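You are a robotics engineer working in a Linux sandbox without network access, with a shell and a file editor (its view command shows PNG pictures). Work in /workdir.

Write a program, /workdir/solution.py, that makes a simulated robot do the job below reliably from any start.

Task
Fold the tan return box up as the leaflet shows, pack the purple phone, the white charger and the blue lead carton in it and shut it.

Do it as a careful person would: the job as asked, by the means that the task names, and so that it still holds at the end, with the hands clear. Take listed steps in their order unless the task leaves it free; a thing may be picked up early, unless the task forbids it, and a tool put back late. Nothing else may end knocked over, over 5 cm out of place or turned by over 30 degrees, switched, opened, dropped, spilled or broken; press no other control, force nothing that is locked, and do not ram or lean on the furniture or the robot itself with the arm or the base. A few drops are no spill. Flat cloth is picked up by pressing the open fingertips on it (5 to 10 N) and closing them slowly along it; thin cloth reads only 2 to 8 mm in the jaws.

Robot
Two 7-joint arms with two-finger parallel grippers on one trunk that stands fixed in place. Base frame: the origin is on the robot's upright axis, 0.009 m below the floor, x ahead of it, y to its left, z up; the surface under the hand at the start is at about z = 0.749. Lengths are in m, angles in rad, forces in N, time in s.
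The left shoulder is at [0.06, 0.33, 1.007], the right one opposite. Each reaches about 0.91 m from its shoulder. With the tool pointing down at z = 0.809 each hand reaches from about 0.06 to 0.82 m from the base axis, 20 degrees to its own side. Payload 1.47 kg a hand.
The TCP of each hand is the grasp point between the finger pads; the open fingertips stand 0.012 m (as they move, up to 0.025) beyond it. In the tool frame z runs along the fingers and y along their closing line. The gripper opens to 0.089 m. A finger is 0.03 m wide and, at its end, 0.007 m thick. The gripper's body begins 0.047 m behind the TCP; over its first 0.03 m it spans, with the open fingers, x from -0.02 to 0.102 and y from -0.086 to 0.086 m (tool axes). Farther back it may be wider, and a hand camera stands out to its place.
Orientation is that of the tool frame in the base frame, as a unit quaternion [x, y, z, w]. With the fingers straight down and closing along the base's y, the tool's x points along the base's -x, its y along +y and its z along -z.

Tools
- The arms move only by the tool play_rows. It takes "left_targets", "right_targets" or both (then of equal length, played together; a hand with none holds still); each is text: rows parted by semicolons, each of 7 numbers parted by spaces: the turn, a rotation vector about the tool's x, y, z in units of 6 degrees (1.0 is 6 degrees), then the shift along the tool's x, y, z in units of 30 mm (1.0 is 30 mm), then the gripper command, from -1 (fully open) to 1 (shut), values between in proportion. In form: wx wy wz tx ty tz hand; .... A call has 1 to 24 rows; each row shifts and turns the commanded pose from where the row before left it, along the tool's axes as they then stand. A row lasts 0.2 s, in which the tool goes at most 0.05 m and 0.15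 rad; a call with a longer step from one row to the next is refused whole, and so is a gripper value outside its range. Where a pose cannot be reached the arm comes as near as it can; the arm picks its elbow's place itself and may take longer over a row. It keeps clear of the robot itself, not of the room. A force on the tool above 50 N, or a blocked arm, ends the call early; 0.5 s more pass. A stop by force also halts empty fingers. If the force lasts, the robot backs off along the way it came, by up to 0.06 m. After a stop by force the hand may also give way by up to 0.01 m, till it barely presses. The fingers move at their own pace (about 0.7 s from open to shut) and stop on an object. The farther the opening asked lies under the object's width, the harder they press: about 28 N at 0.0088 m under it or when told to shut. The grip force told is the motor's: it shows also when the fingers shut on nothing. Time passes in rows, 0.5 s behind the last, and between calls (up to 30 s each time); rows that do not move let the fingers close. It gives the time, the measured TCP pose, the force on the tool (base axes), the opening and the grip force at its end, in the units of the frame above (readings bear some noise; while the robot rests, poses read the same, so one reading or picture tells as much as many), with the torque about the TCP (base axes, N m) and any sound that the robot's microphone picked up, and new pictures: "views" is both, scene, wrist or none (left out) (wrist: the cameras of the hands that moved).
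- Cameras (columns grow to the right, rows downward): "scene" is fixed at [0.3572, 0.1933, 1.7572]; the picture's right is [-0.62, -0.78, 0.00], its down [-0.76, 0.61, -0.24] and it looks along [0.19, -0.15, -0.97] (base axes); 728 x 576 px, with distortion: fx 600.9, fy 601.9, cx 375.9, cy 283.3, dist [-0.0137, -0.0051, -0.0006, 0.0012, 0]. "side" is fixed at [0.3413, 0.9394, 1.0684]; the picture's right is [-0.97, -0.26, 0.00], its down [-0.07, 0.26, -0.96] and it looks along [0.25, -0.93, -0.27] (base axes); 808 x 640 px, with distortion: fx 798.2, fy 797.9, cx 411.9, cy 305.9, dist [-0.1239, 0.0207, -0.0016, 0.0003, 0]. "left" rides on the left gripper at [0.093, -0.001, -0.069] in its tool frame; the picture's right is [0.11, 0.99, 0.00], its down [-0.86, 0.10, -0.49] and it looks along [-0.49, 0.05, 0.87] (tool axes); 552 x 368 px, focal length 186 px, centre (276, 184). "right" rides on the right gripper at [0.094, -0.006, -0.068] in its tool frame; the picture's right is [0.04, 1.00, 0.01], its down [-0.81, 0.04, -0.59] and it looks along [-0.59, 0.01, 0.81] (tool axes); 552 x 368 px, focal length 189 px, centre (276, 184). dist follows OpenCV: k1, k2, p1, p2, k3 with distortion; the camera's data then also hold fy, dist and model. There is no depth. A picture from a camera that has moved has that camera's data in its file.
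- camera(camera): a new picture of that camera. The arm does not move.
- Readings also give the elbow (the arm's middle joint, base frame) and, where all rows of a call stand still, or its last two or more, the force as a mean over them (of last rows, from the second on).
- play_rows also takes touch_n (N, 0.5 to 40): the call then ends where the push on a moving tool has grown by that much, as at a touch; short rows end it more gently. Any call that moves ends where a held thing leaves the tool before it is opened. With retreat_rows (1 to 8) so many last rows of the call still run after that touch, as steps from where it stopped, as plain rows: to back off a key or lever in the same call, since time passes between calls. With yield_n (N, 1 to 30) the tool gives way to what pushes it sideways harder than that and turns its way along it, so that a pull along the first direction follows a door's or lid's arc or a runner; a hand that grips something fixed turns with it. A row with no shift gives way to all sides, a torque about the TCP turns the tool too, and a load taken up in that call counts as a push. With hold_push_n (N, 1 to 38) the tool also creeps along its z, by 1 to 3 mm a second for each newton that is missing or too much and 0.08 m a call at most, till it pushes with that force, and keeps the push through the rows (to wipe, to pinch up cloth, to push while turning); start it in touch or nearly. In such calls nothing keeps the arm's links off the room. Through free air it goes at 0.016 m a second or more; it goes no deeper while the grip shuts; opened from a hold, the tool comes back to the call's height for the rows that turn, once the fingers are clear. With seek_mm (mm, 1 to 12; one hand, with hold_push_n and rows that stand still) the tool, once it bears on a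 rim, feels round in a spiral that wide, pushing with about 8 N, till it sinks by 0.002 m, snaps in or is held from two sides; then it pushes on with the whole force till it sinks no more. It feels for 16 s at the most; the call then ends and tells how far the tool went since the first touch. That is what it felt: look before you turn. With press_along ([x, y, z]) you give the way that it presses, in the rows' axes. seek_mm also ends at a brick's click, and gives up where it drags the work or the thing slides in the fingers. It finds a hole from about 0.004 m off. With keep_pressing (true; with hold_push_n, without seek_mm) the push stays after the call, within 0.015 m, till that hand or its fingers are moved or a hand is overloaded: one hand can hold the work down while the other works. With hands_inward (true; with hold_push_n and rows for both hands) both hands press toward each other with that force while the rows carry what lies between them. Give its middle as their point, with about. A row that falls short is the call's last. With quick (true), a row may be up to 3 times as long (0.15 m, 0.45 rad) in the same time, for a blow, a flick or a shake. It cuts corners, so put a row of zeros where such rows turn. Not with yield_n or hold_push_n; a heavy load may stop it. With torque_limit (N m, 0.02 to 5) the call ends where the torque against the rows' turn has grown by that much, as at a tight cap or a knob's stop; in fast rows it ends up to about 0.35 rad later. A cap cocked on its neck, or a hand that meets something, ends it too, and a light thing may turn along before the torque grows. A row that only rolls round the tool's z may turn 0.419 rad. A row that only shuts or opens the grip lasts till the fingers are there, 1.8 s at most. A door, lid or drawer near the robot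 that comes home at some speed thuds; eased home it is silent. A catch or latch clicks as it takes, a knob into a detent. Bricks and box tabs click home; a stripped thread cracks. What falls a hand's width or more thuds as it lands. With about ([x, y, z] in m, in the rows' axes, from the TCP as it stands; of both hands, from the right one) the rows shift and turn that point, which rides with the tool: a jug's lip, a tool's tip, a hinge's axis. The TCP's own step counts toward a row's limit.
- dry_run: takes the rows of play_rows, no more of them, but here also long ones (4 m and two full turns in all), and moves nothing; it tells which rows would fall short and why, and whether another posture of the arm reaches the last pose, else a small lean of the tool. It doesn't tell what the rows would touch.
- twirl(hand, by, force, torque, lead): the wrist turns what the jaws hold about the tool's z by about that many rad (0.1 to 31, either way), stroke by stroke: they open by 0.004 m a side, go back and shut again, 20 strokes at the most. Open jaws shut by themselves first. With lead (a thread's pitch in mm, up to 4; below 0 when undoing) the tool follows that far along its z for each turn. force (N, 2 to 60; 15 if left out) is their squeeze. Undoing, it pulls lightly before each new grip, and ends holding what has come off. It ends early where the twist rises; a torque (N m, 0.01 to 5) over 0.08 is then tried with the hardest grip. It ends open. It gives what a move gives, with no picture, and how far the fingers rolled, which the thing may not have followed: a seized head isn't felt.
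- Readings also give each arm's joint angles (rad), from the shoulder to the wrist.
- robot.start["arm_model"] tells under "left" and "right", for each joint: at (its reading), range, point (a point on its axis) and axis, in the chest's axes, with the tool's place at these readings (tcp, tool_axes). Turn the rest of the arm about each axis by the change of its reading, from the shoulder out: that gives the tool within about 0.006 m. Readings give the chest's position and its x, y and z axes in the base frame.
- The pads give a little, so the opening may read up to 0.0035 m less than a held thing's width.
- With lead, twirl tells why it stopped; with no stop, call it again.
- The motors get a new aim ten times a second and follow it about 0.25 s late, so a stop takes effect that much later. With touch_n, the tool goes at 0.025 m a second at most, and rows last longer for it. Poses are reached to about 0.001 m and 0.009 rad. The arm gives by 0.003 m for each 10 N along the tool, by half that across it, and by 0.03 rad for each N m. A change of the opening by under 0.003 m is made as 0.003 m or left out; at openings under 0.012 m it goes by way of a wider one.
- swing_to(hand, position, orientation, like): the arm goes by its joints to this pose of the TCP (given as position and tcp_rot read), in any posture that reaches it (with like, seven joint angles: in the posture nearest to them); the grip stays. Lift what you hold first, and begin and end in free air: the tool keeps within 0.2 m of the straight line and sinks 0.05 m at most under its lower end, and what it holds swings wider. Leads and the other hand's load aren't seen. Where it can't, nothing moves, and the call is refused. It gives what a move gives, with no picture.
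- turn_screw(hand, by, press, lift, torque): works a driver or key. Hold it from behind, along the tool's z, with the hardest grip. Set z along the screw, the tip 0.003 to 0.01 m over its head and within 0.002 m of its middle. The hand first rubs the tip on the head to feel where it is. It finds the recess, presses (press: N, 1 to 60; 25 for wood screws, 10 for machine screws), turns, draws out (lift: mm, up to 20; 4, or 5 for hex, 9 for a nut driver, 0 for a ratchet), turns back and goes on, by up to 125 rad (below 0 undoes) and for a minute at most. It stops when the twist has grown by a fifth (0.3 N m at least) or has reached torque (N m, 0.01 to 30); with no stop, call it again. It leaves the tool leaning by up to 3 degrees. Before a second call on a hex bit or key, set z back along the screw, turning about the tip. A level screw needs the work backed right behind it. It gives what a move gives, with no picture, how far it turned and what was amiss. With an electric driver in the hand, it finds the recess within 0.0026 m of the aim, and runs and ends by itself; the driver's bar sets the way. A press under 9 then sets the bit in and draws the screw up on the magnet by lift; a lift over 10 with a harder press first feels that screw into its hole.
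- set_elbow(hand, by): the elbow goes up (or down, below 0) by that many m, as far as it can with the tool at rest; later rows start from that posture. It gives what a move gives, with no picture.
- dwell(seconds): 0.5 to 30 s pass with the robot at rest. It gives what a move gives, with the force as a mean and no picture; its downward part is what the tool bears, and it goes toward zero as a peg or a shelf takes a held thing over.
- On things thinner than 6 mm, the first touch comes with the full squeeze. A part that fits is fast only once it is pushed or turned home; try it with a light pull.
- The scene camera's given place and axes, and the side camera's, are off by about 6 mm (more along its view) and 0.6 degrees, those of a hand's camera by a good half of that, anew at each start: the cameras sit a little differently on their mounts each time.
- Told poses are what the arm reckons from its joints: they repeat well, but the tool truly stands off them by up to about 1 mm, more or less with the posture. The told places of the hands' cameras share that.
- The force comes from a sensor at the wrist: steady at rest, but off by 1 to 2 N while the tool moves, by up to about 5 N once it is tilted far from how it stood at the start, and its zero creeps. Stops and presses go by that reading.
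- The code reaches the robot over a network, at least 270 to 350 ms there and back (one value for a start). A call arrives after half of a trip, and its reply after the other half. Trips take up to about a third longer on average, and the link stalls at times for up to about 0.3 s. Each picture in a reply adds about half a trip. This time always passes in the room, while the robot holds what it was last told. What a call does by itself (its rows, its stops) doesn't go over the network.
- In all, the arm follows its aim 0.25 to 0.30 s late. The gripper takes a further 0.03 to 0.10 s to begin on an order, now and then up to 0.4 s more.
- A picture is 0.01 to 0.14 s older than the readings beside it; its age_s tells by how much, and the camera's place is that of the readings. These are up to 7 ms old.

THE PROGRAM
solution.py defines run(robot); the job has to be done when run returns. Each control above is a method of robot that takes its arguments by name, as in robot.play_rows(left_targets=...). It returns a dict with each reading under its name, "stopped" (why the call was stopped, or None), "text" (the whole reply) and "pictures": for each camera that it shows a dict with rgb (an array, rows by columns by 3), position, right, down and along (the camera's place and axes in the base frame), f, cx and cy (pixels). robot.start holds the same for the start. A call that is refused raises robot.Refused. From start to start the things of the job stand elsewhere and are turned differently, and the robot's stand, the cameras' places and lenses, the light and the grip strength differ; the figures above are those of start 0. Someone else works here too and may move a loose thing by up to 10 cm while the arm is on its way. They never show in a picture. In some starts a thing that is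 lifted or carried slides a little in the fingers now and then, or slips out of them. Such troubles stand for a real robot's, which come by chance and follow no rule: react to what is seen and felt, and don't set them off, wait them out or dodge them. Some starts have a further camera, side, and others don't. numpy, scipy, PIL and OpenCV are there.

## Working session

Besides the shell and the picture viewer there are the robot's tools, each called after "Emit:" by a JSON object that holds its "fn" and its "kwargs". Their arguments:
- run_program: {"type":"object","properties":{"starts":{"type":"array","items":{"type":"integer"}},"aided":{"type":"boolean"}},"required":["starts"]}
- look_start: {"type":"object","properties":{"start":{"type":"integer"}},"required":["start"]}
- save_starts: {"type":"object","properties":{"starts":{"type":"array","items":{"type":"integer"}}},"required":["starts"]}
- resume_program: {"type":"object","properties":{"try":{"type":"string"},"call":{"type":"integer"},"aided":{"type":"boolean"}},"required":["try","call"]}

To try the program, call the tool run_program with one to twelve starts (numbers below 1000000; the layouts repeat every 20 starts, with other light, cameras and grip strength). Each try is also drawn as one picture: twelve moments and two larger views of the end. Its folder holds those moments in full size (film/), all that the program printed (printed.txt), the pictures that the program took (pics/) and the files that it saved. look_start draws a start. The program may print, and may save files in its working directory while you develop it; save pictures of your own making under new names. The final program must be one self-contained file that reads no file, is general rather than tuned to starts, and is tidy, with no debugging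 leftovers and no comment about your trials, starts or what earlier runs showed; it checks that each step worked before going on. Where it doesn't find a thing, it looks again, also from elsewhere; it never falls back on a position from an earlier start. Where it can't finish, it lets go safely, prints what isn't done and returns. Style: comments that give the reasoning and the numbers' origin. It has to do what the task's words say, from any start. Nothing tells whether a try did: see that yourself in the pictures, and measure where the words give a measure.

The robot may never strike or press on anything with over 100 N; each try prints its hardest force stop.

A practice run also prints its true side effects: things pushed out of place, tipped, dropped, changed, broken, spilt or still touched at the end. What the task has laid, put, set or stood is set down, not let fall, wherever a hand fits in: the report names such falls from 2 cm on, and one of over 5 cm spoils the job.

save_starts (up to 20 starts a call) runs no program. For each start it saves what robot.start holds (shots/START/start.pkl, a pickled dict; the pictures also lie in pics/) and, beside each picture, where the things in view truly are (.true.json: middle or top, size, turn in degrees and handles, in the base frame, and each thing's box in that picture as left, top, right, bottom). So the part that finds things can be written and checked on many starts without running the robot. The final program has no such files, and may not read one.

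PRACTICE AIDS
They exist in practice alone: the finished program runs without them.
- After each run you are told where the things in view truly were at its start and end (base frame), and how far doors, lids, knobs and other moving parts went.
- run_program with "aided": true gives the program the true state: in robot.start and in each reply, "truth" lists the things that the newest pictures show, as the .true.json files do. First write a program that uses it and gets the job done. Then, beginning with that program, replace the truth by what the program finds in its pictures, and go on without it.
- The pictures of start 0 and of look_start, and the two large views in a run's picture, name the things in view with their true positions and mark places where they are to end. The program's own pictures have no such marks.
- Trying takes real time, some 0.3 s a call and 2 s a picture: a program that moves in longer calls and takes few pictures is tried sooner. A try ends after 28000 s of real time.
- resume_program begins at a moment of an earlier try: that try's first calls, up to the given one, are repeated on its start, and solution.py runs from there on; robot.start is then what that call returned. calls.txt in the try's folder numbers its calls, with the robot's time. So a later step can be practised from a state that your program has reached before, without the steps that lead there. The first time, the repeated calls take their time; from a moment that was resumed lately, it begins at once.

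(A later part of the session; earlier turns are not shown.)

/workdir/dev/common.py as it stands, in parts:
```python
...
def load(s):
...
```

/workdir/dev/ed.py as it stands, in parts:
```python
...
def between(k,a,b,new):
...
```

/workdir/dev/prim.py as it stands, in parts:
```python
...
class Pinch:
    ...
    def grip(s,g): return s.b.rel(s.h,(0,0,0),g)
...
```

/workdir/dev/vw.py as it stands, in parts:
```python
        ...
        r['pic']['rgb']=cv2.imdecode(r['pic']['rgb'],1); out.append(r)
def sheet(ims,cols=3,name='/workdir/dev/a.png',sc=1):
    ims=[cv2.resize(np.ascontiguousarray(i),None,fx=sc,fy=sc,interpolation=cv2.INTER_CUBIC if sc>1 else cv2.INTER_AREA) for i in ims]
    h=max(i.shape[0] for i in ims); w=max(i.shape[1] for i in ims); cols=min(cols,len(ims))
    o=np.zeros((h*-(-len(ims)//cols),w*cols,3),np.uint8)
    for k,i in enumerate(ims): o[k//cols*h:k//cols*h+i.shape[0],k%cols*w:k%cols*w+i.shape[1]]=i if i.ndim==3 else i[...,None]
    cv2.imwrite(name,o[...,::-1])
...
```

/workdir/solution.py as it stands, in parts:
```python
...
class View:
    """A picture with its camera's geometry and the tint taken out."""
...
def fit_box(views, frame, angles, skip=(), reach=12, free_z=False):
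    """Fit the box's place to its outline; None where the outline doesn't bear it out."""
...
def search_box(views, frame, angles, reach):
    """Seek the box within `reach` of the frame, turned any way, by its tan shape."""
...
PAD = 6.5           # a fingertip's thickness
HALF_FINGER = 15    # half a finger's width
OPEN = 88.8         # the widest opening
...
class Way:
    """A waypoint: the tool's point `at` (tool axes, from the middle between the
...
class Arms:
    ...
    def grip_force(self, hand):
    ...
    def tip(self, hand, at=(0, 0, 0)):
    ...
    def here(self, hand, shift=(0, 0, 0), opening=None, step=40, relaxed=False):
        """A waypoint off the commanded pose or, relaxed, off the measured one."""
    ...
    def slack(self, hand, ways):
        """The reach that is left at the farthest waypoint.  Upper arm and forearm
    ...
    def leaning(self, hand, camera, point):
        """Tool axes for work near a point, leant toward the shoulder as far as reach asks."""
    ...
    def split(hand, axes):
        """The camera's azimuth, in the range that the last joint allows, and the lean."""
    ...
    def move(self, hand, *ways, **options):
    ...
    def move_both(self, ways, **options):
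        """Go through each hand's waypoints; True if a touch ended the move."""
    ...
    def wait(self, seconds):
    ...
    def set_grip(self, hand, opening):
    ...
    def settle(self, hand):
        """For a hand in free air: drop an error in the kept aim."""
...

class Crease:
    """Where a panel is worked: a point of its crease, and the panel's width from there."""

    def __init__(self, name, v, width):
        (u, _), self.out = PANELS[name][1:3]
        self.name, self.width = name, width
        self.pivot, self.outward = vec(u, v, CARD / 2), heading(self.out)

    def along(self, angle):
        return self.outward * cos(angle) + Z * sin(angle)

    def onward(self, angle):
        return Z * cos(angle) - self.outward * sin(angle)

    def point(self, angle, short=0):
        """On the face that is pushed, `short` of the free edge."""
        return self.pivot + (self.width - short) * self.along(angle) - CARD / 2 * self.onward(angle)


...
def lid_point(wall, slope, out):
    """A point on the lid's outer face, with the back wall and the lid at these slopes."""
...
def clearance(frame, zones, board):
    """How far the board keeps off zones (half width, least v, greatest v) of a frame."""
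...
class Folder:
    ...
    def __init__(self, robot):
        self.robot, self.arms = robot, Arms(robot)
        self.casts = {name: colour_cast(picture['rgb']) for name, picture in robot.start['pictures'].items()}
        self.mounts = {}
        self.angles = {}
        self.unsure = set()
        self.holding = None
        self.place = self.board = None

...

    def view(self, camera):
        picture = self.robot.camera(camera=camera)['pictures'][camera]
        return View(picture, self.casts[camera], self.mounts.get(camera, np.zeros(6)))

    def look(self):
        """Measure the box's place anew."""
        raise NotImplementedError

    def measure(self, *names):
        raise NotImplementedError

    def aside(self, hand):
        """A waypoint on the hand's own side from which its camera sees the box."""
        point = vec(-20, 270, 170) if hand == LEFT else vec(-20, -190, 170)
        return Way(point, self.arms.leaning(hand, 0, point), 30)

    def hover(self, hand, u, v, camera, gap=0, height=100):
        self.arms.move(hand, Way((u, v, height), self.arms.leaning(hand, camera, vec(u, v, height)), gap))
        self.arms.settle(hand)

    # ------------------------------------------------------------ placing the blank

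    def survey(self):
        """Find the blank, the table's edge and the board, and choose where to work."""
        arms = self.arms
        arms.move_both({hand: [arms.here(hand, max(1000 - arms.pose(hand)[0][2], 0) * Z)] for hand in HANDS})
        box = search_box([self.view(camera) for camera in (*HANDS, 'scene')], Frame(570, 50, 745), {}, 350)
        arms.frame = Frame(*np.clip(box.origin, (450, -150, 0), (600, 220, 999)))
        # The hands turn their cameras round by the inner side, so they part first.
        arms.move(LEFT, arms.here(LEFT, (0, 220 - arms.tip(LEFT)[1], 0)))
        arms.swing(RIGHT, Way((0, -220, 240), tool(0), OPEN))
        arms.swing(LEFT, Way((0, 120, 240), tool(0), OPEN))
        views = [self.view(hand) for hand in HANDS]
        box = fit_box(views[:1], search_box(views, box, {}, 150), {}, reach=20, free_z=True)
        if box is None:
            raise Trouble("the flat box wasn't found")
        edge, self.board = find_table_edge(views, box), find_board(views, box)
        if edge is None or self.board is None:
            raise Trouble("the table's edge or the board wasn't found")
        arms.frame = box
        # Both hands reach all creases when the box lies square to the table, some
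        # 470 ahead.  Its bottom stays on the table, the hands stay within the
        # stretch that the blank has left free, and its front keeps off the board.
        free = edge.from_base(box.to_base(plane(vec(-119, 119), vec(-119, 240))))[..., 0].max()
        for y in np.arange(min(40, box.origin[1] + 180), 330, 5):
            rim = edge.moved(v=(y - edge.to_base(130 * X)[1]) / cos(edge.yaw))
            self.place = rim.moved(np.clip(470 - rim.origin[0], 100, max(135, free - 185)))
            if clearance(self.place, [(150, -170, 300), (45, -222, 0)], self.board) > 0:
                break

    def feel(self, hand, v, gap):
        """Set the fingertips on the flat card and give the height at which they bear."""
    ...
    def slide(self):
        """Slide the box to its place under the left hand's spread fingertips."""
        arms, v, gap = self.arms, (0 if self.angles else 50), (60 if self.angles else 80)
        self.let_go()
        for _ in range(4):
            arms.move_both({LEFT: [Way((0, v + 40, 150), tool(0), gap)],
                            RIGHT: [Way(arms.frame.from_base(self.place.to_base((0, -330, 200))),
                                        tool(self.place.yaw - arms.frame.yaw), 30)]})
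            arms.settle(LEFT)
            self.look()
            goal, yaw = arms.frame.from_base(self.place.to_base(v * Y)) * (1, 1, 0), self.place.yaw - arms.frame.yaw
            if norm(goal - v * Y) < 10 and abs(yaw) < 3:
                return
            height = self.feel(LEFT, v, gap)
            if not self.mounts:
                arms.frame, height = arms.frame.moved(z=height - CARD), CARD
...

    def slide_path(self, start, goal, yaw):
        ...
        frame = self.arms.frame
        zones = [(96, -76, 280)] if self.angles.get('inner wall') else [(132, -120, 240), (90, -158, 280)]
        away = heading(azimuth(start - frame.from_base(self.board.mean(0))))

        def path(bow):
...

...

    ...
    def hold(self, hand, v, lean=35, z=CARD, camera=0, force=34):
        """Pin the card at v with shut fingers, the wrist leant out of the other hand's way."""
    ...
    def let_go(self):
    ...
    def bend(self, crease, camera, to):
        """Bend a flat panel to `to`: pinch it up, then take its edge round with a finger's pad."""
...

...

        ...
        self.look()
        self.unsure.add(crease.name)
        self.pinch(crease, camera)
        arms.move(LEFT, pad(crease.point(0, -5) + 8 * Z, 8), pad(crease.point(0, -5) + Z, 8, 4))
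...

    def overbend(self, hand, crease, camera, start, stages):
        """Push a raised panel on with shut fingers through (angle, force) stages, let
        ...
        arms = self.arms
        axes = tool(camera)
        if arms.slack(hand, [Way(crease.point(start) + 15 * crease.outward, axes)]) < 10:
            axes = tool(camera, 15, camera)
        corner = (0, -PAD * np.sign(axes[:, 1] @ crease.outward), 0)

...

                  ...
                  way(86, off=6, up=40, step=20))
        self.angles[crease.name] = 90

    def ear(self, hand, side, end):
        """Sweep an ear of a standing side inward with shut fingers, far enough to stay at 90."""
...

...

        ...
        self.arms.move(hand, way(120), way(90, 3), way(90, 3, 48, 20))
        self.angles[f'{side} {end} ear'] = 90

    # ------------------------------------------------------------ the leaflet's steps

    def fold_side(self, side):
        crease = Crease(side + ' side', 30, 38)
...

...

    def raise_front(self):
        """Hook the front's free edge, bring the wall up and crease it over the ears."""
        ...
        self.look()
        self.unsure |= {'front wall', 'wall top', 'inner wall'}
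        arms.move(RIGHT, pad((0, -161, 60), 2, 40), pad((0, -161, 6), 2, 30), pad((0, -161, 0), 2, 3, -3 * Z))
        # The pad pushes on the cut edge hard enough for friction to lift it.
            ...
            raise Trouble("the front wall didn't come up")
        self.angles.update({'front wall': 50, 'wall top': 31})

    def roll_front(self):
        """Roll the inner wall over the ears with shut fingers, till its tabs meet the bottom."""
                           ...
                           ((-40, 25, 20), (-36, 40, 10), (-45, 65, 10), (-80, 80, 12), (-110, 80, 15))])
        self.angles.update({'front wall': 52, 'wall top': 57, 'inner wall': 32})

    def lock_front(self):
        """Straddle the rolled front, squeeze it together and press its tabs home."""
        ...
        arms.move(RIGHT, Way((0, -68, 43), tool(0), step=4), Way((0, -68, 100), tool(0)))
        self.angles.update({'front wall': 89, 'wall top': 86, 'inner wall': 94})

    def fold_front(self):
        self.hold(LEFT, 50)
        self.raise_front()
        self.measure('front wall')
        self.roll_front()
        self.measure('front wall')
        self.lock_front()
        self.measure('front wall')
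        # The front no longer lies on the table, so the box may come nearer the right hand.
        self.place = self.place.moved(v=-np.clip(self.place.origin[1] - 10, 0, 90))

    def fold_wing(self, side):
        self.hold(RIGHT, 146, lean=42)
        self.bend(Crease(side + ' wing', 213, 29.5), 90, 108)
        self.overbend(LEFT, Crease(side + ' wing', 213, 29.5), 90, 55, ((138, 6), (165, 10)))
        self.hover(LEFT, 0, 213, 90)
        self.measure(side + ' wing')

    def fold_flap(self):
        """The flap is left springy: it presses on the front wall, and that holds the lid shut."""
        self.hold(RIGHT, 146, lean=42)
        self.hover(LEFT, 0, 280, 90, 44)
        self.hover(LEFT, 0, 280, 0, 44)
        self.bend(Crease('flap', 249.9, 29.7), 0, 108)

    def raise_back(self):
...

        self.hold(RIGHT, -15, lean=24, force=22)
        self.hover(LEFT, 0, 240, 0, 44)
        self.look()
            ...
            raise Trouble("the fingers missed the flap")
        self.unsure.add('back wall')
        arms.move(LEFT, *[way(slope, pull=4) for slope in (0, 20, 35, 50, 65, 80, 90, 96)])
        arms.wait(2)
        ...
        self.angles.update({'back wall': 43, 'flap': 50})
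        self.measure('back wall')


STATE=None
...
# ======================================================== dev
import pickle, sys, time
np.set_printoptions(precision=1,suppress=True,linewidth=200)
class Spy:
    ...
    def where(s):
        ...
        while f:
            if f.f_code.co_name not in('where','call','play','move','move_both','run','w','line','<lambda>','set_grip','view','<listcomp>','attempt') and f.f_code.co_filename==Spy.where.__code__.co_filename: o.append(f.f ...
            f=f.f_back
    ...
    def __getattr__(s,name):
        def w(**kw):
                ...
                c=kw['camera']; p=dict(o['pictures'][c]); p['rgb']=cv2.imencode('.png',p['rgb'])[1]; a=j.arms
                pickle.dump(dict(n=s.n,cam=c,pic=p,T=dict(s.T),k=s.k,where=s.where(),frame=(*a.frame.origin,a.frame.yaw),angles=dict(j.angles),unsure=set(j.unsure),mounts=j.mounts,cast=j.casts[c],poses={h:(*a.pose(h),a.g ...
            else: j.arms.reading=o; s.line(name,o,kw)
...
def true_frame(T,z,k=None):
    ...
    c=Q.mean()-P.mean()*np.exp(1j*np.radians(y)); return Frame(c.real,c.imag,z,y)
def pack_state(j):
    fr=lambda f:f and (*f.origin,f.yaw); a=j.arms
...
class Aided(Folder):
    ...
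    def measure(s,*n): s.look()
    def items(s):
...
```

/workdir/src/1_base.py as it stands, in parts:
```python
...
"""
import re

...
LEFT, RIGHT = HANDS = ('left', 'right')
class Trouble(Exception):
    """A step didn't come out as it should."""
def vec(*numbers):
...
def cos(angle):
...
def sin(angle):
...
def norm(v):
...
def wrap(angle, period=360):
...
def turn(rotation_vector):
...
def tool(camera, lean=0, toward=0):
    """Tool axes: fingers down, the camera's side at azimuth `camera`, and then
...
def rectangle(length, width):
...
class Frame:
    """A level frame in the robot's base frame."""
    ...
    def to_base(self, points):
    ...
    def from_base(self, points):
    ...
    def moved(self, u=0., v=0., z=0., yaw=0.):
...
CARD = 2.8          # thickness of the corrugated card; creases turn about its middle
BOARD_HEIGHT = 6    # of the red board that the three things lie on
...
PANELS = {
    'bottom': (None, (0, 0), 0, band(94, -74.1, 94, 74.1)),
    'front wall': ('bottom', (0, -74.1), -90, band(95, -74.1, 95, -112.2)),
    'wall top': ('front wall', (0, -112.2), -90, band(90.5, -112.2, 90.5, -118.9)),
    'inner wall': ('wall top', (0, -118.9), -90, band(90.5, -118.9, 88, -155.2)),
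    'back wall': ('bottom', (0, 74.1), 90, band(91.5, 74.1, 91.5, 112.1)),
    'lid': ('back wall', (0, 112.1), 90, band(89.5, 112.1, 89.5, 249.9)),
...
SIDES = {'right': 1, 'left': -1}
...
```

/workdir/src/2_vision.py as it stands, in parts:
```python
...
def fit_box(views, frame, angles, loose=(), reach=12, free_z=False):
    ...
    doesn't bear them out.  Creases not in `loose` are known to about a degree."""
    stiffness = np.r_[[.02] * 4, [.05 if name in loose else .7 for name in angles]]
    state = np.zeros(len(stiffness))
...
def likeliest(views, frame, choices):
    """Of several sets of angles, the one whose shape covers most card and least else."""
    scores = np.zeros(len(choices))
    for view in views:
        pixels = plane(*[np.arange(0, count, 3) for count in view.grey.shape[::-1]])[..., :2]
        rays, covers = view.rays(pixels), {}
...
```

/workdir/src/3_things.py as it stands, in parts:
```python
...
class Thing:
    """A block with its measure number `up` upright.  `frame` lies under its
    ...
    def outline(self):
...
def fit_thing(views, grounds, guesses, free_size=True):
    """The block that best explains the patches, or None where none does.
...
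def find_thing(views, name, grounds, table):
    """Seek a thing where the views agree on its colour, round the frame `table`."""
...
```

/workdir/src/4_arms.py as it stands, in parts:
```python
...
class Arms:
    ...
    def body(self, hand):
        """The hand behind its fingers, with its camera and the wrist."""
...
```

```bash
cd /workdir && cat > /tmp/e.py <<'E'
import sys; sys.path.insert(0,'/workdir/dev'); from ed import *
sub(2,'[.05 if name in loose else .7','[.12 if name in loose else .7')
sub(2,'''    """Of several sets of angles, the one whose shape covers most card and least else."""
    scores = np.zeros(len(choices))
''','''    """Of several sets of angles, the one whose shape covers most card and least else.
    Where the views can't tell them apart, the first wins."""
    scores = 6 * np.eye(len(choices))[0]
''')
sub(5,'''        self.unsure = set()
''','''        self.doubts = []
''')
between(5,'    def view(self','    def aside','''    def view(self, camera):
        return View(self.robot.camera(camera=camera)['pictures'][camera], self.casts[camera],
                    self.mounts.get(camera, np.zeros(6)), [self.arms.body(hand) for hand in HANDS if hand != camera])

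    def doubt(self, *names, angles=range(0, 110, 10)):
        """Have the next looks measure these creases."""
        self.doubts = [[{name: angle} for angle in angles] for name in names]

    def look(self, reach=12):
        """Measure the box's place anew, and the creases that are in doubt."""
        frame, angles = self.arms.frame, self.angles
        if self.mounts:
            views = [self.view(hand) for hand in HANDS]
            for choices in self.doubts:
                angles = likeliest(views, frame, [choices[0] | angles] + [angles | choice for choice in choices])
            fit = fit_box(views, frame, angles, [name for choices in self.doubts for name in choices[0]], reach)
        else:
            fit = fit_box([self.view(LEFT)], frame, angles, reach=reach, free_z=True)
        if fit is None:
            raise Trouble("the box isn't seen where it was")
        self.arms.frame, self.angles = Frame(*fit[0].origin[:2], frame.origin[2], fit[0].yaw), fit[1]

    def check(self, least, *names):
        for name in names:
            if self.angles[name] < least:
                raise Trouble(f'the {name} stands at only {self.angles[name]:.0f} degrees')

''')
sub(5,'''        box = fit_box(views[:1], search_box(views, box, {}, 150), {}, reach=20, free_z=True)
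        if box is None:
            raise Trouble("the flat box wasn't found")
''','''        fit = fit_box(views[:1], search_box(views, box, {}, 150), {}, reach=20, free_z=True)
        if fit is None:
            raise Trouble("the flat box wasn't found")
        box = fit[0]
''')
sub(5,"[(96, -76, 280)] if self.angles.get('inner wall') else","[(96, -76, 280)] if self.angles.get('inner wall', 0) > 60 else")
sub(5,'''        self.unsure.add(crease.name)
''','')
sub(5,'''        axes = tool(camera)
        if arms.slack(hand, [Way(crease.point(start) + 15 * crease.outward, axes)]) < 10:
            axes = tool(camera, 15, camera)
''','''        axes = arms.leaning(hand, camera, crease.point(start) + 15 * crease.outward + 20 * Z)
''')
between(5,'    def fold_side','    def raise_front','''    def stand(self, crease, first, stages, least):
        """Bend a panel so that it stays upright, from wherever an earlier attempt has left it."""
        self.doubt(crease.name)
        if self.angles.get(crease.name, 0) < 40:
            self.bend(crease, 90, first)
        self.overbend(LEFT, crease, 90, min(self.angles[crease.name], 80), stages)
        self.hover(LEFT, 0, max(crease.pivot[1], 60), 90)
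        self.look()
        self.check(least, crease.name)

    def fold_side(self, side):
        self.hold(RIGHT, -45)
        self.stand(Crease(side + ' side', 30, 38), 120, ((110, 5), (138, 8), (161, 15)), 82)

    def fold_ears(self, end):
        hand, names = (LEFT if end == 'back' else RIGHT), [f'{side} {end} ear' for side in SIDES]
        above = (0, 60, 90) if hand == LEFT else (0, -65, -90)
        self.doubt(*names, angles=(-38, 0, 30, 90))
        self.hold(*((RIGHT, -45) if hand == LEFT else (LEFT, 50)))
        self.hover(hand, *above)
        for side, name in zip(SIDES, names):
            if self.angles[name] < 70:
                self.ear(hand, side, end)
        self.hover(hand, *above)
        self.look()
        self.check(70, *names)

    def right_sides(self):
        """Folding the ears pulls the sides outward a little; a short hold rights them."""
        self.doubt('right side', 'left side')
        self.hold(LEFT, 50)
        for side in reversed(SIDES):
            self.overbend(RIGHT, Crease(side + ' side', -45, 38), -90, 75, ((93, 4),))
        self.hover(RIGHT, 0, -60, -90)
        self.look()
        self.check(81, 'right side', 'left side')

''')
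sub(5,'''        self.angles[crease.name] = 90

''','''        self.angles[crease.name] = 88
        # A side that is bent far over presses its ears backward on the flat walls.
        for name, (parent, *_) in PANELS.items():
            if parent == crease.name:
                self.angles.setdefault(name, -37)

''')
sub(5,'''        self.angles[f'{side} {end} ear'] = 90
''','''        self.angles.update({f'{side} {end} ear': 90, side + ' side': 79})
''')
sub(5,'''        self.unsure |= {'front wall', 'wall top', 'inner wall'}
''','')
sub(5,"self.angles.update({'front wall': 50, 'wall top': 31})","self.angles.update(FRONT['raised'])")
sub(5,"self.angles.update({'front wall': 52, 'wall top': 57, 'inner wall': 32})","self.angles.update(FRONT['rolled'])")
sub(5,"self.angles.update({'front wall': 89, 'wall top': 86, 'inner wall': 94})","self.angles.update(FRONT['locked'])")
sub(5,'class Crease:','''# How the front's three creases stand by themselves after each stage.
FRONT = {stage: dict(zip(('front wall', 'wall top', 'inner wall'), angles)) for stage, angles in
         {'flat': (0, 0, 0), 'lifted': (20, 10, 0), 'raised': (50, 31, 0), 'rolled': (52, 57, 32),
          'locked': (89, 86, 94)}.items()}


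class Crease:''')
between(5,'    def fold_front(','    def fold_flap','''    def fold_front(self):
        self.doubts = [list(FRONT.values())]
        self.hold(LEFT, 50)
        if self.angles.get('front wall', 0) < 36:
            self.raise_front()
            self.look()
            self.check(36, 'front wall')
        if self.angles['wall top'] + self.angles['inner wall'] < 60:
            self.roll_front()
            self.look()
        self.lock_front()
        self.look()
        self.check(78, 'front wall')

    def bring_nearer(self):
        """The front no longer lies on the table, so the lid may come nearer the right hand."""
        self.place = self.packing_place
        self.slide()

    def fold_wing(self, side):
        self.hold(RIGHT, 146, lean=42)
        self.stand(Crease(side + ' wing', 213, 29.5), 108, ((138, 6), (165, 10)), 90)

''')
sub(5,'''(45, -222, 0)], self.board) > 0:
                break
''','''(45, -222, 0)], self.board) > 0:
                break
        self.packing_place = self.place.moved(v=-np.clip(self.place.origin[1] - 10, 0, 90))
''')
sub(5,'self.place = self.board = None','self.place = self.packing_place = self.board = None')
sub(5,'''        self.hover(LEFT, 0, 280, 90, 44)
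        self.hover(LEFT, 0, 280, 0, 44)
        self.bend(Crease('flap', 249.9, 29.7), 0, 108)
''','''        self.doubt('flap')
        if self.angles.get('flap', 0) < 35:
            self.arms.move(LEFT, self.arms.here(LEFT, max(280 - self.arms.tip(LEFT)[1], 0) * Y))
            self.hover(LEFT, 0, 280, 0, 44)
            self.bend(Crease('flap', 249.9, 29.7), 0, 108)
            self.look()
        self.check(35, 'flap')
''')
sub(5,'''        self.hold(RIGHT, -15, lean=24, force=22)
''','''        self.doubts = [[{'back wall': wall, 'lid': lid} for wall, lid in
                        ((0, 0), (15, 0), (30, 0), (43, 0), (55, 0), (15, 25), (30, 25), (50, 25), (50, 50),
                         (70, 70), (88, 92))]]
        if self.angles.get('back wall', 0) > 30:
            return
        self.hold(RIGHT, -15, lean=24, force=22)
''')
sub(5,'''        self.unsure.add('back wall')
''','')
sub(5,'''        self.measure('back wall')
''','''        self.look()
        self.check(30, 'back wall')

''')
sub(9,"angles=dict(j.angles),unsure=set(j.unsure)","angles=dict(j.angles),doubts=j.doubts")
between(9,'def pack_state',None,'''class Pk(pickle.Pickler):
    def persistent_id(s,o): return o.__name__ if o is Frame or o is Thing or o is Way else None
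class Un(pickle.Unpickler):
    def persistent_load(s,n): return globals()[n]
def pack_state(j):
    b=io.BytesIO(); Pk(b).dump(({k:v for k,v in j.__dict__.items() if k not in('robot','arms')},{k:v for k,v in j.arms.__dict__.items() if k not in('robot','reading')})); return b.getvalue()
def dev_job(robot,cls):
    spy=Spy(robot)
    if STATE:
        d,a=Un(io.BytesIO(STATE)).load(); spy.start=dict(spy.dwell(seconds=.5),pictures={},arm_model=None); j=cls(spy)
        j.__dict__.update(d); j.arms.__dict__.update(a)
    else: j=cls(spy)
    spy.job=j; return spy,j
def mark(spy,j,name):
    pickle.dump((name,spy.n,pack_state(j)),open('states.pkl','ab')); print('=====',name,file=spy.f)
AB=lambda n:''.join(w[0] for w in n.split()).upper() if n!='lid' else 'LID'
class Watched(Packer):
    def look(s,*a,**k):
        try: super().look(*a,**k)
        finally:
            T=s.robot.T; f=s.arms.frame; t=true_frame(T,f.origin[2]) if 'box' in T else f
            print('   look',*(['err',t.from_base(f.origin)[:2],'%.2f'%(f.yaw-t.yaw)] if 'box' in T else [f.origin,'%.1f'%f.yaw]),*['%s=%.0f(%s)'%(AB(n),s.angles.get(n,0),T.get(n,{}).get('now','')) for c in s.doubts for n in c[0]],file=s.robot.f,flush=True)
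    def find(s,name):
        t,o=super().find(name); T=[x for n,x in s.robot.T.items() if name in n]
        print('   found',name,t.frame.origin,'%.0f'%t.frame.yaw,vec(t.length,t.width,t.height),*[(x['centre'],x['yaw'],x['size'],x['foot_top_z']) for x in T],file=s.robot.f,flush=True); return t,o
    def attempt(s,words,step):
        global FROM
        if FROM and FROM not in words: return True
        FROM=None; mark(s.robot,s,words)
        if UPTO and UPTO in words: raise SystemExit
        def logged():
            try: step()
            except Trouble as t:
                print('!!!!! TROUBLE',t,file=s.robot.f,flush=True); print('  at call',s.robot.n); raise
        return super().attempt(words,logged)
UPTO=None
def run(robot):
    spy,j=dev_job(robot,Watched)
    try: j.work()
    except SystemExit: pass
    print('time',j.arms.reading['time_s'],'calls',spy.n)
''')
sub(9,'import pickle, sys, time','import pickle, sys, time, io')
sub(9,"'attempt')","'attempt','logged','work')")
E
python3 /tmp/e.py; sed -i "s/if name==frm/if frm in name/" mk; : > src/e1.py
cat > src/6_pack.py <<'E'
# ---------------------------------------------------------------- packing and shutting

CARRY_HEIGHT = 48   # of a carried thing's underside: just over the 41 mm walls, so that a slip is a short fall


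class Packer(Folder):
    """Packs the folded box, shuts it, and sees the whole job through."""

    def __init__(self, robot):
        super().__init__(robot)
        self.packed = {}
        self.carried = None

    def grounds(self):
        floor = rectangle(188, 146)
        return [self.board, self.arms.frame.to_base(np.r_[floor, floor + 40 * Z])]

    def find(self, name):
        """Look for a thing over the board, on the way to the box and in the box.
        Gives the thing and the others that are seen with it."""
        frame = self.arms.frame
        self.board[:, 2] = frame.origin[2] + BOARD_HEIGHT
        for part in (0, .5, 1) if name in self.packed else (1, .5, 0):
            spot, views = frame.from_base(self.board.mean(0)) * (part, part, 0), []
            for camera in (80, -20, 30):
                self.hover(RIGHT, *spot[:2], camera, OPEN, 140)
                views.append(self.view(RIGHT))
                if len(views) > 1:
                    things = {key: find_thing(views, key, self.grounds(), frame.moved(*spot)) for key in SIZES}
                    if things[name]:
                        return things.pop(name), [other for other in things.values() if other]
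        raise Trouble(f"the {name} wasn't found")

    def lies_inside(self, thing):
        corners = self.arms.frame.from_base(thing.outline())
        return (abs(corners[:, :2]) < (98, 76)).all() and corners[0, 2] + thing.height < 40

    def plan_grasp(self, thing, others):
        """The waypoint with the open fingers astride the thing, and its width between them."""
        arms, options = self.arms, []
        for quarter, width in ((0, thing.width), (90, thing.length)):
            for play in (20, 14, 8):
                zone = HALF_FINGER, -(width + play) / 2 - PAD, (width + play) / 2 + PAD
                room = min([4] + [clearance(thing.frame.moved(yaw=quarter), [zone], o.outline()) for o in others])
                if width + play < 85:
                    options.append((room + play / 20 - quarter / 90, quarter, width, play))
        _, quarter, width, play = max(options)
        level = tool(10 + wrap(thing.frame.yaw + quarter - arms.frame.yaw - 10, 180))
        on_board = cv2.pointPolygonTest(self.board[:, :2].astype(np.float32), tuple(thing.frame.origin[:2]), True) > -50
        point = arms.frame.from_base(thing.frame.origin) * (1, 1, 0) + BOARD_HEIGHT * on_board * Z
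        # Far off, the wrist has to lean.  A lean about the closing line keeps the pads flat, so it comes first.
        for roll, pitch in sorted(itertools.product(range(-16, 17, 2), range(-20, 21, 4)),
                                  key=lambda lean: 2.5 * abs(lean[0]) + abs(lean[1])):
            gap = width + (min(play, 12) if roll else play)
            lowest = (gap / 2 + PAD) * sin(abs(roll)) + HALF_FINGER * sin(abs(pitch))
            rise = max(5, lowest + 2, thing.height - 20)
            way = Way(point + rise * Z, level @ turn(roll * X) @ turn(pitch * Y), width, squeeze=width - gap)
            if arms.slack(RIGHT, [way]) > 8:
                return way, width, rise
        raise Trouble(f'the {thing.name} is out of reach')

    def holds(self, width):
        return abs(self.arms.gap(RIGHT) - width) < max(4, .15 * width) and self.arms.grip_force(RIGHT) > 3

    def pick(self, thing, others):
        arms = self.arms
        way, width, rise = self.plan_grasp(thing, others)
        back = -way.axes[:, 2] * (thing.height - rise)

        def astride(shift, step=30):
            return Way(way.point + shift, way.axes, width, step=step, squeeze=width - way.opening)

        arms.move(RIGHT, Way(way.point + back - 55 * way.axes[:, 2], way.axes, OPEN))
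        arms.settle(RIGHT)
        now = fit_thing([self.view(RIGHT)], self.grounds(), [thing], free_size=False)
        if not now or norm(now.outline() - thing.outline()).max() > 7:
            raise Trouble(f"the {thing.name} isn't where it was")
        arms.move(RIGHT, *[astride(back - 12 * way.axes[:, 2])] * 3)
        if arms.move(RIGHT, astride(0 * Z, 5), touch_n=5) and arms.tip(RIGHT)[2] > way.point[2] + 6:
            raise Trouble(f'a finger met something beside the {thing.name}')
        # The carton is soft and gets about 8 N; the others get the full grip.
        arms.set_grip(RIGHT, width - 4 if thing.name == 'carton' else max(width - 11, 0))
        for _ in range(2):
            if arms.grip_force(RIGHT) < 5:
                arms.set_grip(RIGHT, arms.opening[RIGHT] - 3.1)
        if not self.holds(width):
            raise Trouble(f'the fingers missed the {thing.name}')
        # The hand's axes as they will stand when the thing lies along the box.
        axes = turn((arms.frame.yaw - thing.frame.yaw) * Z) @ way.axes
        axes = max(axes, turn(180 * Z) @ axes, key=lambda a: a[:, 0] @ (1, -1, 0))
        self.carried = thing, axes, arms.gap(RIGHT), rise
        lift = CARRY_HEIGHT + rise - way.point[2]
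        arms.move(RIGHT, arms.here(RIGHT, way.axes[:, 2] * lift / way.axes[2, 2], step=15), carrying=True)

    def spot_for(self, thing):
        """The phone lies along the front wall, the charger and the carton side by side along the back wall."""
        if thing.name == 'phone':
            return vec(0, -56 if thing.up == 1 else -46 + thing.width / 2, 0)
        row = -1 if self.packed['phone'][1] > 0 else 1
        u = 46 if thing.name == 'charger' else -np.sign(self.packed['charger'][0]) * (78 - thing.length / 2)
        return vec(u, row * ((52 if thing.name == 'charger' or row < 0 else 63) - thing.width / 2), 0)

    def set_down(self, spot):
        """Lower the carried thing till it bears, and give the height of its underside."""
        arms, (thing, axes, gap, rise) = self.arms, self.carried

        def way(z, step):
            return Way(spot + (z + rise) * Z, axes, gap, step=step, squeeze=gap - arms.opening[RIGHT])

        arms.move(RIGHT, way(CARRY_HEIGHT, 30), carrying=True)
        self.look()
        if not self.holds(gap):
            raise Trouble(f'the {thing.name} slipped out')
        arms.move(RIGHT, way(CARRY_HEIGHT, 5), way(8, 5), way(-3, 2), touch_n=3.5, carrying=True)
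        return arms.tip(RIGHT)[2] - rise

    def lay_over(self, thing, spot):
        """Lay the phone, which stands on its long edge, flat: the front finger tips it,
        and its upper edge rides down on the pad of the other."""
        foot = spot + (0, thing.width / 2, CARD)

        def pad(angle, depth, gap):
            return Way(foot + thing.height * vec(0, cos(angle), sin(angle)) - depth * Z,
                       tool(0, min(90 - angle, 6), 90), gap, (0, -gap / 2, 0), 5)

        self.arms.move(RIGHT, *[pad(*stage) for stage in ((90, 19, 16), (80, 17, 18), (68, 14, 20), (55, 12, 22),
                                                          (42, 10, 24), (30, 8, 26), (20, 7, 28), (12, 6, 30))],
                       Way(foot + (0, thing.height + 8, 6), tool(0, 6, 90), 30, (0, -15, 0), 3))
        return Thing(thing.name, 2, self.arms.frame.moved(*foot + thing.height / 2 * Y), thing.scale)

    def pack(self, name):
        arms = self.arms
        self.let_go()
        arms.move(LEFT, Way((0, 330, 200), tool(0), OPEN))
        if not self.carried:
            thing, others = self.find(name)
            if self.lies_inside(thing):
                self.packed[name] = arms.frame.from_base(thing.frame.origin)
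                return
            self.pick(thing, others)
        thing, _, gap, _ = self.carried
        spot = self.spot_for(thing)
        if self.set_down(spot) > 20 and self.set_down(spot := spot * .8) > 20:
            raise Trouble(f"the {name} doesn't go down into the box")
        self.carried, self.packed[name] = None, spot
        arms.set_grip(RIGHT, gap + 7)
        if name == 'phone' and thing.up == 1:
            thing = self.lay_over(thing, spot)
        else:
            thing = Thing(name, thing.up, arms.frame.moved(*spot + CARD * Z), thing.scale)
        arms.move(RIGHT, arms.here(RIGHT, 45 * Z, step=15), Way((0, spot[1] / 2, 110), tool(0), OPEN))
        thing = fit_thing([self.view(RIGHT)], self.grounds(), [thing], free_size=False)
        if not thing or not self.lies_inside(thing):
            raise Trouble(f"the {name} isn't seen in the box")
        self.packed[name] = arms.frame.from_base(thing.frame.origin)

    def shut(self):
        """The left hand brings the lid over and backs the box; the right hand tucks the flap in."""
        arms, gap = self.arms, 80

        def push_lid(wall, slope, out, lean, up_finger=0, off=(0, 0, 0), step=15):
            return Way(lid_point(wall, slope, out) + off, tool(0, lean, 90), gap, (0, gap / 2 + PAD, -up_finger), step)

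        def straddle(slope, back=0, force=0, gap=gap, step=5):
            """One fingertip on the lid, the other halfway up behind the back wall."""
            behind = vec(0, 75.5 + back, 20)
            point = min((lid_point(90, slope, out) for out in np.arange(40, 100, .2)),
                        key=lambda p: abs(norm(p - behind) - gap))
            return Way(point, tool(0, np.degrees(np.arcsin((point[2] - 20) / gap)), 90), gap, (0, gap / 2, 0), step,
                       -force * Z)

        def poke(v, z, force=0, lean=3, step=5):
            return Way((0, v, z), tool(-90, lean, -90), 0, (-HALF_FINGER, 0, 0), step, force * Y)

        self.hold(RIGHT, -71, lean=30, z=41, camera=-90, force=18)
        arms.move(LEFT, Way((0, 330, 190), tool(0), gap), push_lid(25, 25, 138, 20, 7, (0, 20, 110), 40),
                  push_lid(25, 25, 138, 35, 7, (0, 20, 0), 30), push_lid(25, 25, 138, 35, 7))
        arms.move(LEFT, push_lid(40, 40, 138, 35, 7), push_lid(55, 55, 138, 35, 7), push_lid(70, 74, 125, 35),
                  push_lid(88, 98, 115, 35))
        arms.move(LEFT, push_lid(90, 115, 100, 30), push_lid(90, 130, 88, 25), push_lid(90, 142, 81, 22))
        self.holding = None
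        arms.move(RIGHT, *[arms.here(RIGHT, up * Z, step=6, relaxed=True) for up in (0, 10)],
                  poke(-110, 58, lean=30, step=30))
        arms.move(LEFT, push_lid(90, 152, 76, 28), straddle(162, back=3))
        # The free box creeps forward under the lid's push; set it back against the finger behind it.
        arms.move(RIGHT, poke(-95, 30, lean=25, step=20), poke(-72.5, 30, 3, 25))
        arms.frame = arms.frame.moved(v=3)
        arms.move(RIGHT, poke(-100, 32, lean=25, step=20), poke(-100, 60, step=20), poke(-85, 60), poke(-76.4, 50.6, 4))
        arms.move(RIGHT, poke(-67.5, 45.8, 4), poke(-62, 44.4, 4))
        for slope, v in ((168, -62.5), (172, -64), (175, -65)):
            arms.move_both({LEFT: [straddle(slope, force=8, step=2)], RIGHT: [poke(v, 43, 3)]})
        arms.move(RIGHT, poke(-75, 44), poke(-100, 50, step=15), poke(-100, 70, step=20), poke(-45, 70, step=30))
        arms.move(RIGHT, poke(-45, 50), poke(-45, 41, step=2), poke(-45, 39, step=2))
        arms.move(LEFT, straddle(170, back=8, gap=88))
        arms.move(LEFT, arms.here(LEFT, (0, 20, 80)), self.aside(LEFT))
        arms.wait(5)
        arms.move(RIGHT, poke(-45, 60), poke(-130, 120, step=30))
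        arms.wait(5)
        self.angles.update({'back wall': 88, 'lid': 92, 'flap': 90})
        self.look()
        if self.angles['back wall'] + self.angles['lid'] < 176:
            raise Trouble("the lid doesn't stay shut")

    # ------------------------------------------------------------ the whole job

    def withdraw(self):
        """Let go of the card and lift both hands clear; a carried thing stays in the hand."""
        arms, self.holding = self.arms, None
        if self.carried and not self.holds(self.carried[2]):
            self.carried = None
        hands = [LEFT] if self.carried else HANDS
        arms.move_both({hand: [arms.here(hand, opening=arms.gap(hand) + 10 * (1 < arms.gap(hand) < 75),
                                         step=6, relaxed=True)] * 3 for hand in hands})
        arms.move_both({hand: [arms.here(hand, max(130 - arms.tip(hand)[2], 0) * (Z - .15 * X), step=20)]
                        for hand in hands})
        if self.place:
            arms.move_both({hand: [self.aside(hand)] for hand in hands})

    def recover(self):
        """Get the hands clear, find the box again, and bring it back if it has left its place."""
        arms = self.arms
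        self.withdraw()
        if self.place:
            try:
                self.look()
            except Trouble:
                arms.frame = search_box([self.view(c) for c in (*HANDS, 'scene')], arms.frame, self.angles, 150)
                self.look(reach=20)
            if norm(arms.frame.to_base(rectangle(188, 400)) - self.place.to_base(rectangle(188, 400))).max() > 40:
                if not self.packed and not self.carried:
                    self.slide()

    def attempt(self, words, step):
        for attempt in range(5):
            try:
                if attempt:
                    self.recover()
                step()
                return True
            except Trouble as trouble:
                print(f'Trying to {words}: {trouble}.')
        return False

    def work(self):
        steps = {'find the box': self.survey, 'slide the box within reach': self.slide,
                 'measure the table and the cameras': self.calibrate,
                 **{f'fold the {side} side up': partial(self.fold_side, side) for side in SIDES},
                 **{f'fold the {end} ears in': partial(self.fold_ears, end) for end in ('back', 'front')},
                 'right the sides': self.right_sides, 'fold and lock the front': self.fold_front,
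                 'bring the box nearer': self.bring_nearer,
                 **{f"fold the lid's {side} wing": partial(self.fold_wing, side) for side in SIDES},
                 "fold the lid's flap": self.fold_flap, 'raise the back wall': self.raise_back,
                 **{f'pack the {name}': partial(self.pack, name) for name in SIZES}, 'shut the box': self.shut}
        for index, (words, step) in enumerate(steps.items()):
            if not self.attempt(words, step):
                self.withdraw()
                print('Not done:', '; '.join(list(steps)[index:]) + '.')
                return
        print('The box is folded, packed and shut.')


def run(robot):
    Packer(robot).work()
E
sed -i 's/^import re$/import itertools\nimport re\nfrom functools import partial/' src/1_base.py
cat > src/e1.py <<'E'
_att=Packer.attempt
def att(self,words,step):
    for k in range(2):
        try:
            if k: self.recover()
            step(); return True
        except Trouble as t: print(f'Trying to {words}: {t}.')
    return False
Packer.attempt=att
E
./mk e1 && python3 -m pyflakes solution.py 2>/dev/null | head
```

```text
(no output)
```

Emit:
{"fn": "run_program", "kwargs": {"starts": [4], "aided": true}}

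```text
start 4: the program ran to its end; ended at 326 s after 149 calls; force stops 0; side effects: none; picture: runs/053_start4/film.png
truly, at the start (base frame, m): tan return box middle [0.631, 0.17, 0.735], turned 11.0 degrees; purple phone middle [0.646, -0.148, 0.766], turned 151.0 degrees; tan return box inside top [0.631, 0.172, 0.736], turned 11.0 degrees; white charger middle [0.725, -0.114, 0.751], turned 61.0 degrees; blue lead carton middle [0.799, -0.127, 0.748], turned 89.0 degrees; red job board middle [0.719, -0.139, 0.745], turned 109.0 degrees; tan return box left side middle [0.52, 0.149, 0.735], turned to 0.0 degrees (shut 90.0, open 0.0); tan return box left back ear middle [0.503, 0.24, 0.735], turned to 0.0 degrees (shut 90.0, open 0.0); tan return box left front ear middle [0.537, 0.056, 0.735], turned to 0.0 degrees (shut 90.0, open 0.0); tan return box inner wall middle [0.656, 0.035, 0.735], turned to 0.0 degrees (shut 90.0, open 0.0); tan return box wall top middle [0.652, 0.056, 0.735], turned to 0.0 degrees (shut 90.0, open 0.0); tan return box left lid wing middle [0.495, 0.331, 0.735], turned to 0.0 degrees (shut 90.0, open 0.0); tan return box front wall middle [0.648, 0.078, 0.735], turned to -0.0 degrees (shut 90.0, open 0.0); tan return box back wall middle [0.614, 0.262, 0.735], turned to -0.0 degrees (shut 90.0, open 0.0)
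truly, at the end (base frame, m): tan return box middle [0.588, 0.157, 0.735], turned 10.0 degrees; purple phone middle [0.646, -0.148, 0.766], turned 151.0 degrees; tan return box inside top [0.588, 0.159, 0.736], turned 10.0 degrees; white charger middle [0.725, -0.114, 0.751], turned 61.0 degrees; blue lead carton middle [0.799, -0.127, 0.748], turned 89.0 degrees; tan return box lid flap middle [0.544, 0.418, 0.735], turned to 0.0 degrees (shut 90.0, open 0.0); tan return box inner wall middle [0.611, 0.021, 0.735], turned to 0.2 degrees (shut 90.0, open 0.0); tan return box wall top middle [0.608, 0.043, 0.735], turned to -0.1 degrees (shut 90.0, open 0.0); tan return box lid middle [0.558, 0.336, 0.735], turned to -0.0 degrees (shut 90.0, open 0.0); tan return box left front ear middle [0.53, 0.075, 0.754], turned to 88.1 degrees (shut 90.0, open 0.0); tan return box front wall middle [0.604, 0.065, 0.735], turned to 0.1 degrees (shut 90.0, open 0.0); tan return box left lid wing middle [0.455, 0.321, 0.735], turned to 0.0 degrees (shut 90.0, open 0.0); tan return box right front ear middle [0.671, 0.099, 0.756], turned to 88.6 degrees (shut 90.0, open 0.0); tan return box right lid wing middle [0.66, 0.356, 0.735], turned to 0.0 degrees (shut 90.0, open 0.0); red job board middle [0.719, -0.139, 0.745], turned 109.0 degrees; tan return box back wall middle [0.573, 0.249, 0.735], turned to 0.0 degrees (shut 90.0, open 0.0)
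truly, parts that move: tan return box left side turns from 90 (shut) to 0 (open) degrees: 0 at the start, 0 to 159.4 on the way, 88.3 at the end; tan return box left back ear turns from 90 (shut) to 0 (open) degrees: 0 at the start, -74.5 to 155 on the way, 88.3 at the end; tan return box left front ear turns from 90 (shut) to 0 (open) degrees: 0 at the start, -74.6 to 156.2 on the way, 88.1 at the end; tan return box inner wall turns from 90 (shut) to 0 (open) degrees: 0 at the start, 0 to 0.2 on the way, 0.2 at the end; tan return box wall top turns from 90 (shut) to 0 (open) degrees: 0 at the start, -0.1 to 0 on the way, -0.1 at the end; tan return box left lid wing turns from 90 (shut) to 0 (open) degrees: 0 at the start, 0 to 0 on the way, 0 at the end; tan return box front wall turns from 90 (shut) to 0 (open) degrees: -0 at the start, -0 to 0.3 on the way, 0.1 at the end; tan return box back wall turns from 90 (shut) to 0 (open) degrees: -0 at the start, -0 to -0 on the way, 0 at the end
  at call 127
Trying to fold and lock the front: the front wall didn't come up.
  at call 146
Trying to fold and lock the front: the front wall didn't come up.
Not done: fold and lock the front; bring the box nearer; fold the lid's right wing; fold the lid's left wing; fold the lid's flap; raise the back wall; pack the phone; pack the charger; pack the carton; shut the box.
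time 325.7 calls 149
```

```bash
cd /workdir && cat > t <<'E'
#!/usr/bin/env python3
"t run from to : trace lines (compact), only moving hand unless -a"
import sys,glob,re
a=sys.argv; d=sorted(glob.glob('/workdir/runs/*/'))[-1] if a[1]=='-' else glob.glob(f'/workdir/runs/{int(a[1]):03d}_*/')[0]; n=0; on=False
for l in open(d+'trace.txt'):
    m=re.match(r'\[(\d+)\]',l); n=int(m[1]) if m else n
    if a[2].isdigit(): on=int(a[2])<=n<=int(a[3])
    elif l.startswith('====='): on=bool(re.search(a[2],l))
    if on:
        l=re.sub(r'<\S+','',l.rstrip()); l=re.sub(r' \d+s ',' ',l,1)
        if '-a' not in a and 'wait' not in l: l=re.sub(r' [lr]:\S+ \S+ \S+','',l)
        print(l[:210])
E
chmod +x t; ./t - 'right the|lock'; grep -n "pinch" runs/053_start4/trace.txt | grep -o "^.*L:[^r]*\||.*" | paste - - | cut -c1-150 | head
```

```text
===== right the sides
[109] overbend R:-99.4,-46.8,32.9 F-2.6,-0.5,0.3 g0.0/23 | LS=92 | box 0.3,-0.9 0
[110] wait l:0.1,44.8,3.8 F-0.7,1.1,35.5 g0.0/15 r:-99.4,-46.8,32.9 F-2.5,-0.4,0.3 g0.0/23 |  | box 0.3,-0.9 0
[111] overbend R:-111.0,-46.1,72.5 F0.2,-0.4,-0.2 g0.0/22 | LS=88 | box 0.3,-0.9 0
[112] overbend R:102.2,-47.1,37.3 F9.6,-0.3,1.3 g0.0/23 | RS=92 | box 0.3,-0.9 0
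[113] wait l:-0.5,44.6,3.8 F-1.6,1.4,36.0 g0.0/14 r:101.3,-47.3,37.2 F6.3,-1.6,2.2 g0.0/23 |  | box 0.3,-0.9 0
[114] overbend R:110.2,-46.9,75.1 F0.5,-0.9,0.2 g0.0/23 | RS=85 | box 0.3,-0.9 0
[115] hover R:-0.4,-60.7,99.5 F0.2,-0.6,-0.2 g0.0/22 |  | box 0.3,-0.9 0
   look err [-0.5  0.8] -0.22 RS=85(84.8) LS=90(88.3)
===== fold and lock the front
[118] hover R:-0.4,-135.4,98.8 F0.5,-0.6,0.0 g43.7/0 |  | box 0.9,-0.8 0
   look err [-0.1 -1.2] -0.26 FW=5(0.2) WT=-36(-0.0) IW=31(-0.0)
[121] raise_front R:0.4,-139.1,1.6 F-1.3,0.0,5.7 g44.1/1 |  | box 0.4,1.2 1
[122] raise_front R:-1.4,-98.1,59.8 F0.4,-0.3,-0.2 g43.7/0 |  | box 0.4,1.2 1
[123] wait l:-0.4,46.7,3.8 F-1.5,1.2,35.9 g0.0/15 r:-1.2,-98.5,58.8 F0.3,-0.2,-0.2 g43.7/0 |  | box 0.4,1.2 1
[124] raise_front R:0.6,-137.7,10.5 F0.3,-0.1,0.1 g43.7/0 |  | box 0.4,1.2 1
[125] raise_front R:-2.2,-24.3,50.0 F0.6,-0.5,0.0 g43.7/0 |  | box 0.4,1.2 1
[126] wait l:-0.3,46.6,3.8 F-1.4,1.2,35.7 g0.0/15 r:-2.2,-24.1,50.1 F0.4,-0.4,0.0 g43.7/0 |  | box 0.4,1.2 1
[127] raise_front R:0.5,-97.0,88.8 F0.7,-0.9,-0.2 g43.7/0 |  | box 0.4,1.2 1
!!!!! TROUBLE the front wall didn't come up
[128] withdraw L:-0.0,46.5,5.1 F-1.8,-0.3,4.5 g0.0/15 R:0.7,-98.4,89.0 F0.3,-0.5,0.1 g53.6/0 |  | box 0.4,1.2 1
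[129] withdraw L:-19.9,47.5,128.1 F-0.3,0.1,0.1 g0.0/15 R:-5.8,-98.0,130.2 F0.3,-0.6,-0.3 g53.6/0 |  | box 0.4,1.2 1
[130] withdraw L:-21.0,270.8,170.1 F-0.3,0.0,0.5 g30.1/0 R:-20.4,-190.6,169.0 F0.4,-0.6,0.0 g29.7/0 |  | box 0.4,1.2 1
   look err [-0.9 -0.3] -0.06 FW=2(0.1) WT=-6(-0.1) IW=3(0.2)
[133] hold L:0.3,46.6,87.4 F0.1,-0.4,0.7 g0.0/23 R:-20.4,-190.6,168.9 F0.3,-0.5,0.2 g29.7/0 |  | box 0.6,0.1 0
   look err [-0.7 -1.3] -0.14 FW=4(0.1) WT=-24(-0.1) IW=20(0.2)
[136] hold L:-0.1,46.8,3.8 F-1.7,1.4,36.3 g0.0/22 |  | box 0.5,1.2 0
[137] hover R:-0.2,-136.8,100.4 F0.2,-0.8,0.0 g43.7/0 |  | box 0.5,1.2 0
   look err [ 0.6 -1.3] -0.74 FW=6(0.1) WT=-37(-0.1) IW=32(0.2)
[140] raise_front R:0.5,-139.5,1.5 F-1.5,-0.6,5.4 g44.1/1 |  | box -0.8,1.4 1
[141] raise_front R:-1.5,-99.3,60.3 F-0.1,-0.5,-0.3 g43.7/0 |  | box -0.8,1.4 1
[142] wait l:-1.7,46.9,3.8 F-1.7,1.1,35.9 g0.0/22 r:-1.5,-99.5,60.2 F0.2,-0.3,-0.1 g43.7/0 |  | box -0.8,1.4 1
[143] raise_front R:0.3,-137.8,10.5 F0.1,-0.4,-0.2 g43.7/0 |  | box -0.8,1.4 1
[144] raise_front R:-2.1,-24.5,50.6 F0.1,-0.5,0.0 g43.7/0 |  | box -0.8,1.4 1
[145] wait l:-1.6,46.9,3.8 F-1.6,1.1,35.8 g0.0/22 r:-2.1,-24.7,50.7 F0.2,-0.8,-0.3 g43.7/0 |  | box -0.8,1.4 1
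[146] raise_front R:-0.1,-96.5,87.8 F0.2,-0.7,-0.1 g43.7/0 |  | box -0.8,1.4 1
!!!!! TROUBLE the front wall didn't come up
[147] withdraw L:-1.7,47.0,5.0 F-0.8,-0.7,5.3 g0.0/22 R:0.3,-97.9,87.7 F0.4,-0.7,-0.1 g53.6/0 |  | box -0.8,1.4 1
[148] withdraw L:-20.4,48.1,128.5 F-0.3,-0.2,0.3 g0.0/23 R:-6.5,-98.4,130.3 F0.4,-0.7,0.0 g53.6/0 |  | box -0.8,1.4 1
[149] withdraw L:-20.3,270.0,170.2 F-0.3,0.2,0.3 g30.1/0 R:-20.1,-191.1,169.5 F0.1,-0.6,-0.5 g29.7/0 |  | box -0.8,1.4 1
38:[47] 89s pinch<bend<stand L:96.3,30.1,1.1 F0.8,0.5,9.4 g81.5/4 	|  | box 0.8,0.5 0
39:[48] 91s pinch<bend<stand L:96.6,30.1,1.3 F-1.0,1.1,13.5 g72.8/6 	|  | box 0.8,0.5 0
40:[49] 93s pinch<bend<stand L:99.1,30.6,10.6 F0.8,1.4,34.4 g58.1/12 	| RS=26 | box -0.2,0.7 0
| RS=-0 | box -0.2,0.7 0	42:[51] 98s pinch<bend<stand L:95.9,30.3,9.7 F0.1,0.3,0.2 g80.5/0 
| RS=6 | box -0.2,0.7 0	55:[65] 126s pinch<bend<stand L:-94.0,29.9,-0.3 F2.1,0.0,8.7 g81.5/4 
|  | box 0.6,0.4 -0	56:[66] 128s pinch<bend<stand L:-94.7,29.8,-0.3 F-4.2,1.7,16.2 g72.4/11 
|  | box 0.6,0.4 -0	57:[67] 130s pinch<bend<stand L:-95.6,29.8,10.5 F-0.9,-1.7,25.7 g63.7/16 
| LS=33 | box 0.6,0.4 -0	| LS=9 | box 1.8,1.3 -0
59:[69] 136s pinch<bend<stand L:-96.3,30.1,8.3 F-0.4,0.3,0.1 g80.5/0 	|  | box 1.8,1.3 -0/workdir/./t:10: DeprecationWarning: 'count' is passed as positional argument
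  l=re.sub(r'<\S+','',l.rstrip()); l=re.sub(r' \d+s ',' ',l,1)
```

```bash
cd /workdir && sed -n 201,211p dev/prim.py | cut -c1-330; grep -n -B1 -A6 -i "hook" runs/042_start0/printed.txt | cut -c1-200 | head -30
```

```text
def frontup(b,h,cam):
    st=lambda t:fst(b,h,t); sg=np.sign(-down(cam)[1,1]); e=A(0,-1,0)
    def W(p,lean,step=10,F=None,g=44): return b.W(p,down(cam,lean,-90),g,(0,sg*g/2,0),step,F)
    o=[W(chain(25,10,36.3)[0],8),W(chain(14,0,40)[0],8),W((0,-158,8),8)]
    for a,be,k,lean,N in ((16,10,12,10,3),(28,16,12,12,3),(42,16,12,10,2),(56,16,13,6,0)):
        p,n=chain(a,be,36.3); o.append(W(p+k*down(cam,lean,-90)[:,2],lean,F=-n*2.5-N*e))
    for a,B,C in ((70,8,8),(82,8,8),(91,15,9),(91,35,10),(91,55,10)):
        p,n=ch(a,B,C,24); o.append(W(p,3,F=-n*(2.5 if B<10 else 6)))
    b.do(h,*o); wait(b,2); st('up'); b.cam('right')
    b.do(h,*[W(ch(a,B,C,24,off)[0],3) for a,B,C,off in ((88,45,5,1.4),(75,38,3,1.4),(60,33,0,1.4),(48,28,0,5))]); st('back')
    b.do(h,b.rel(h,(0,-5,30))); st('free')
```

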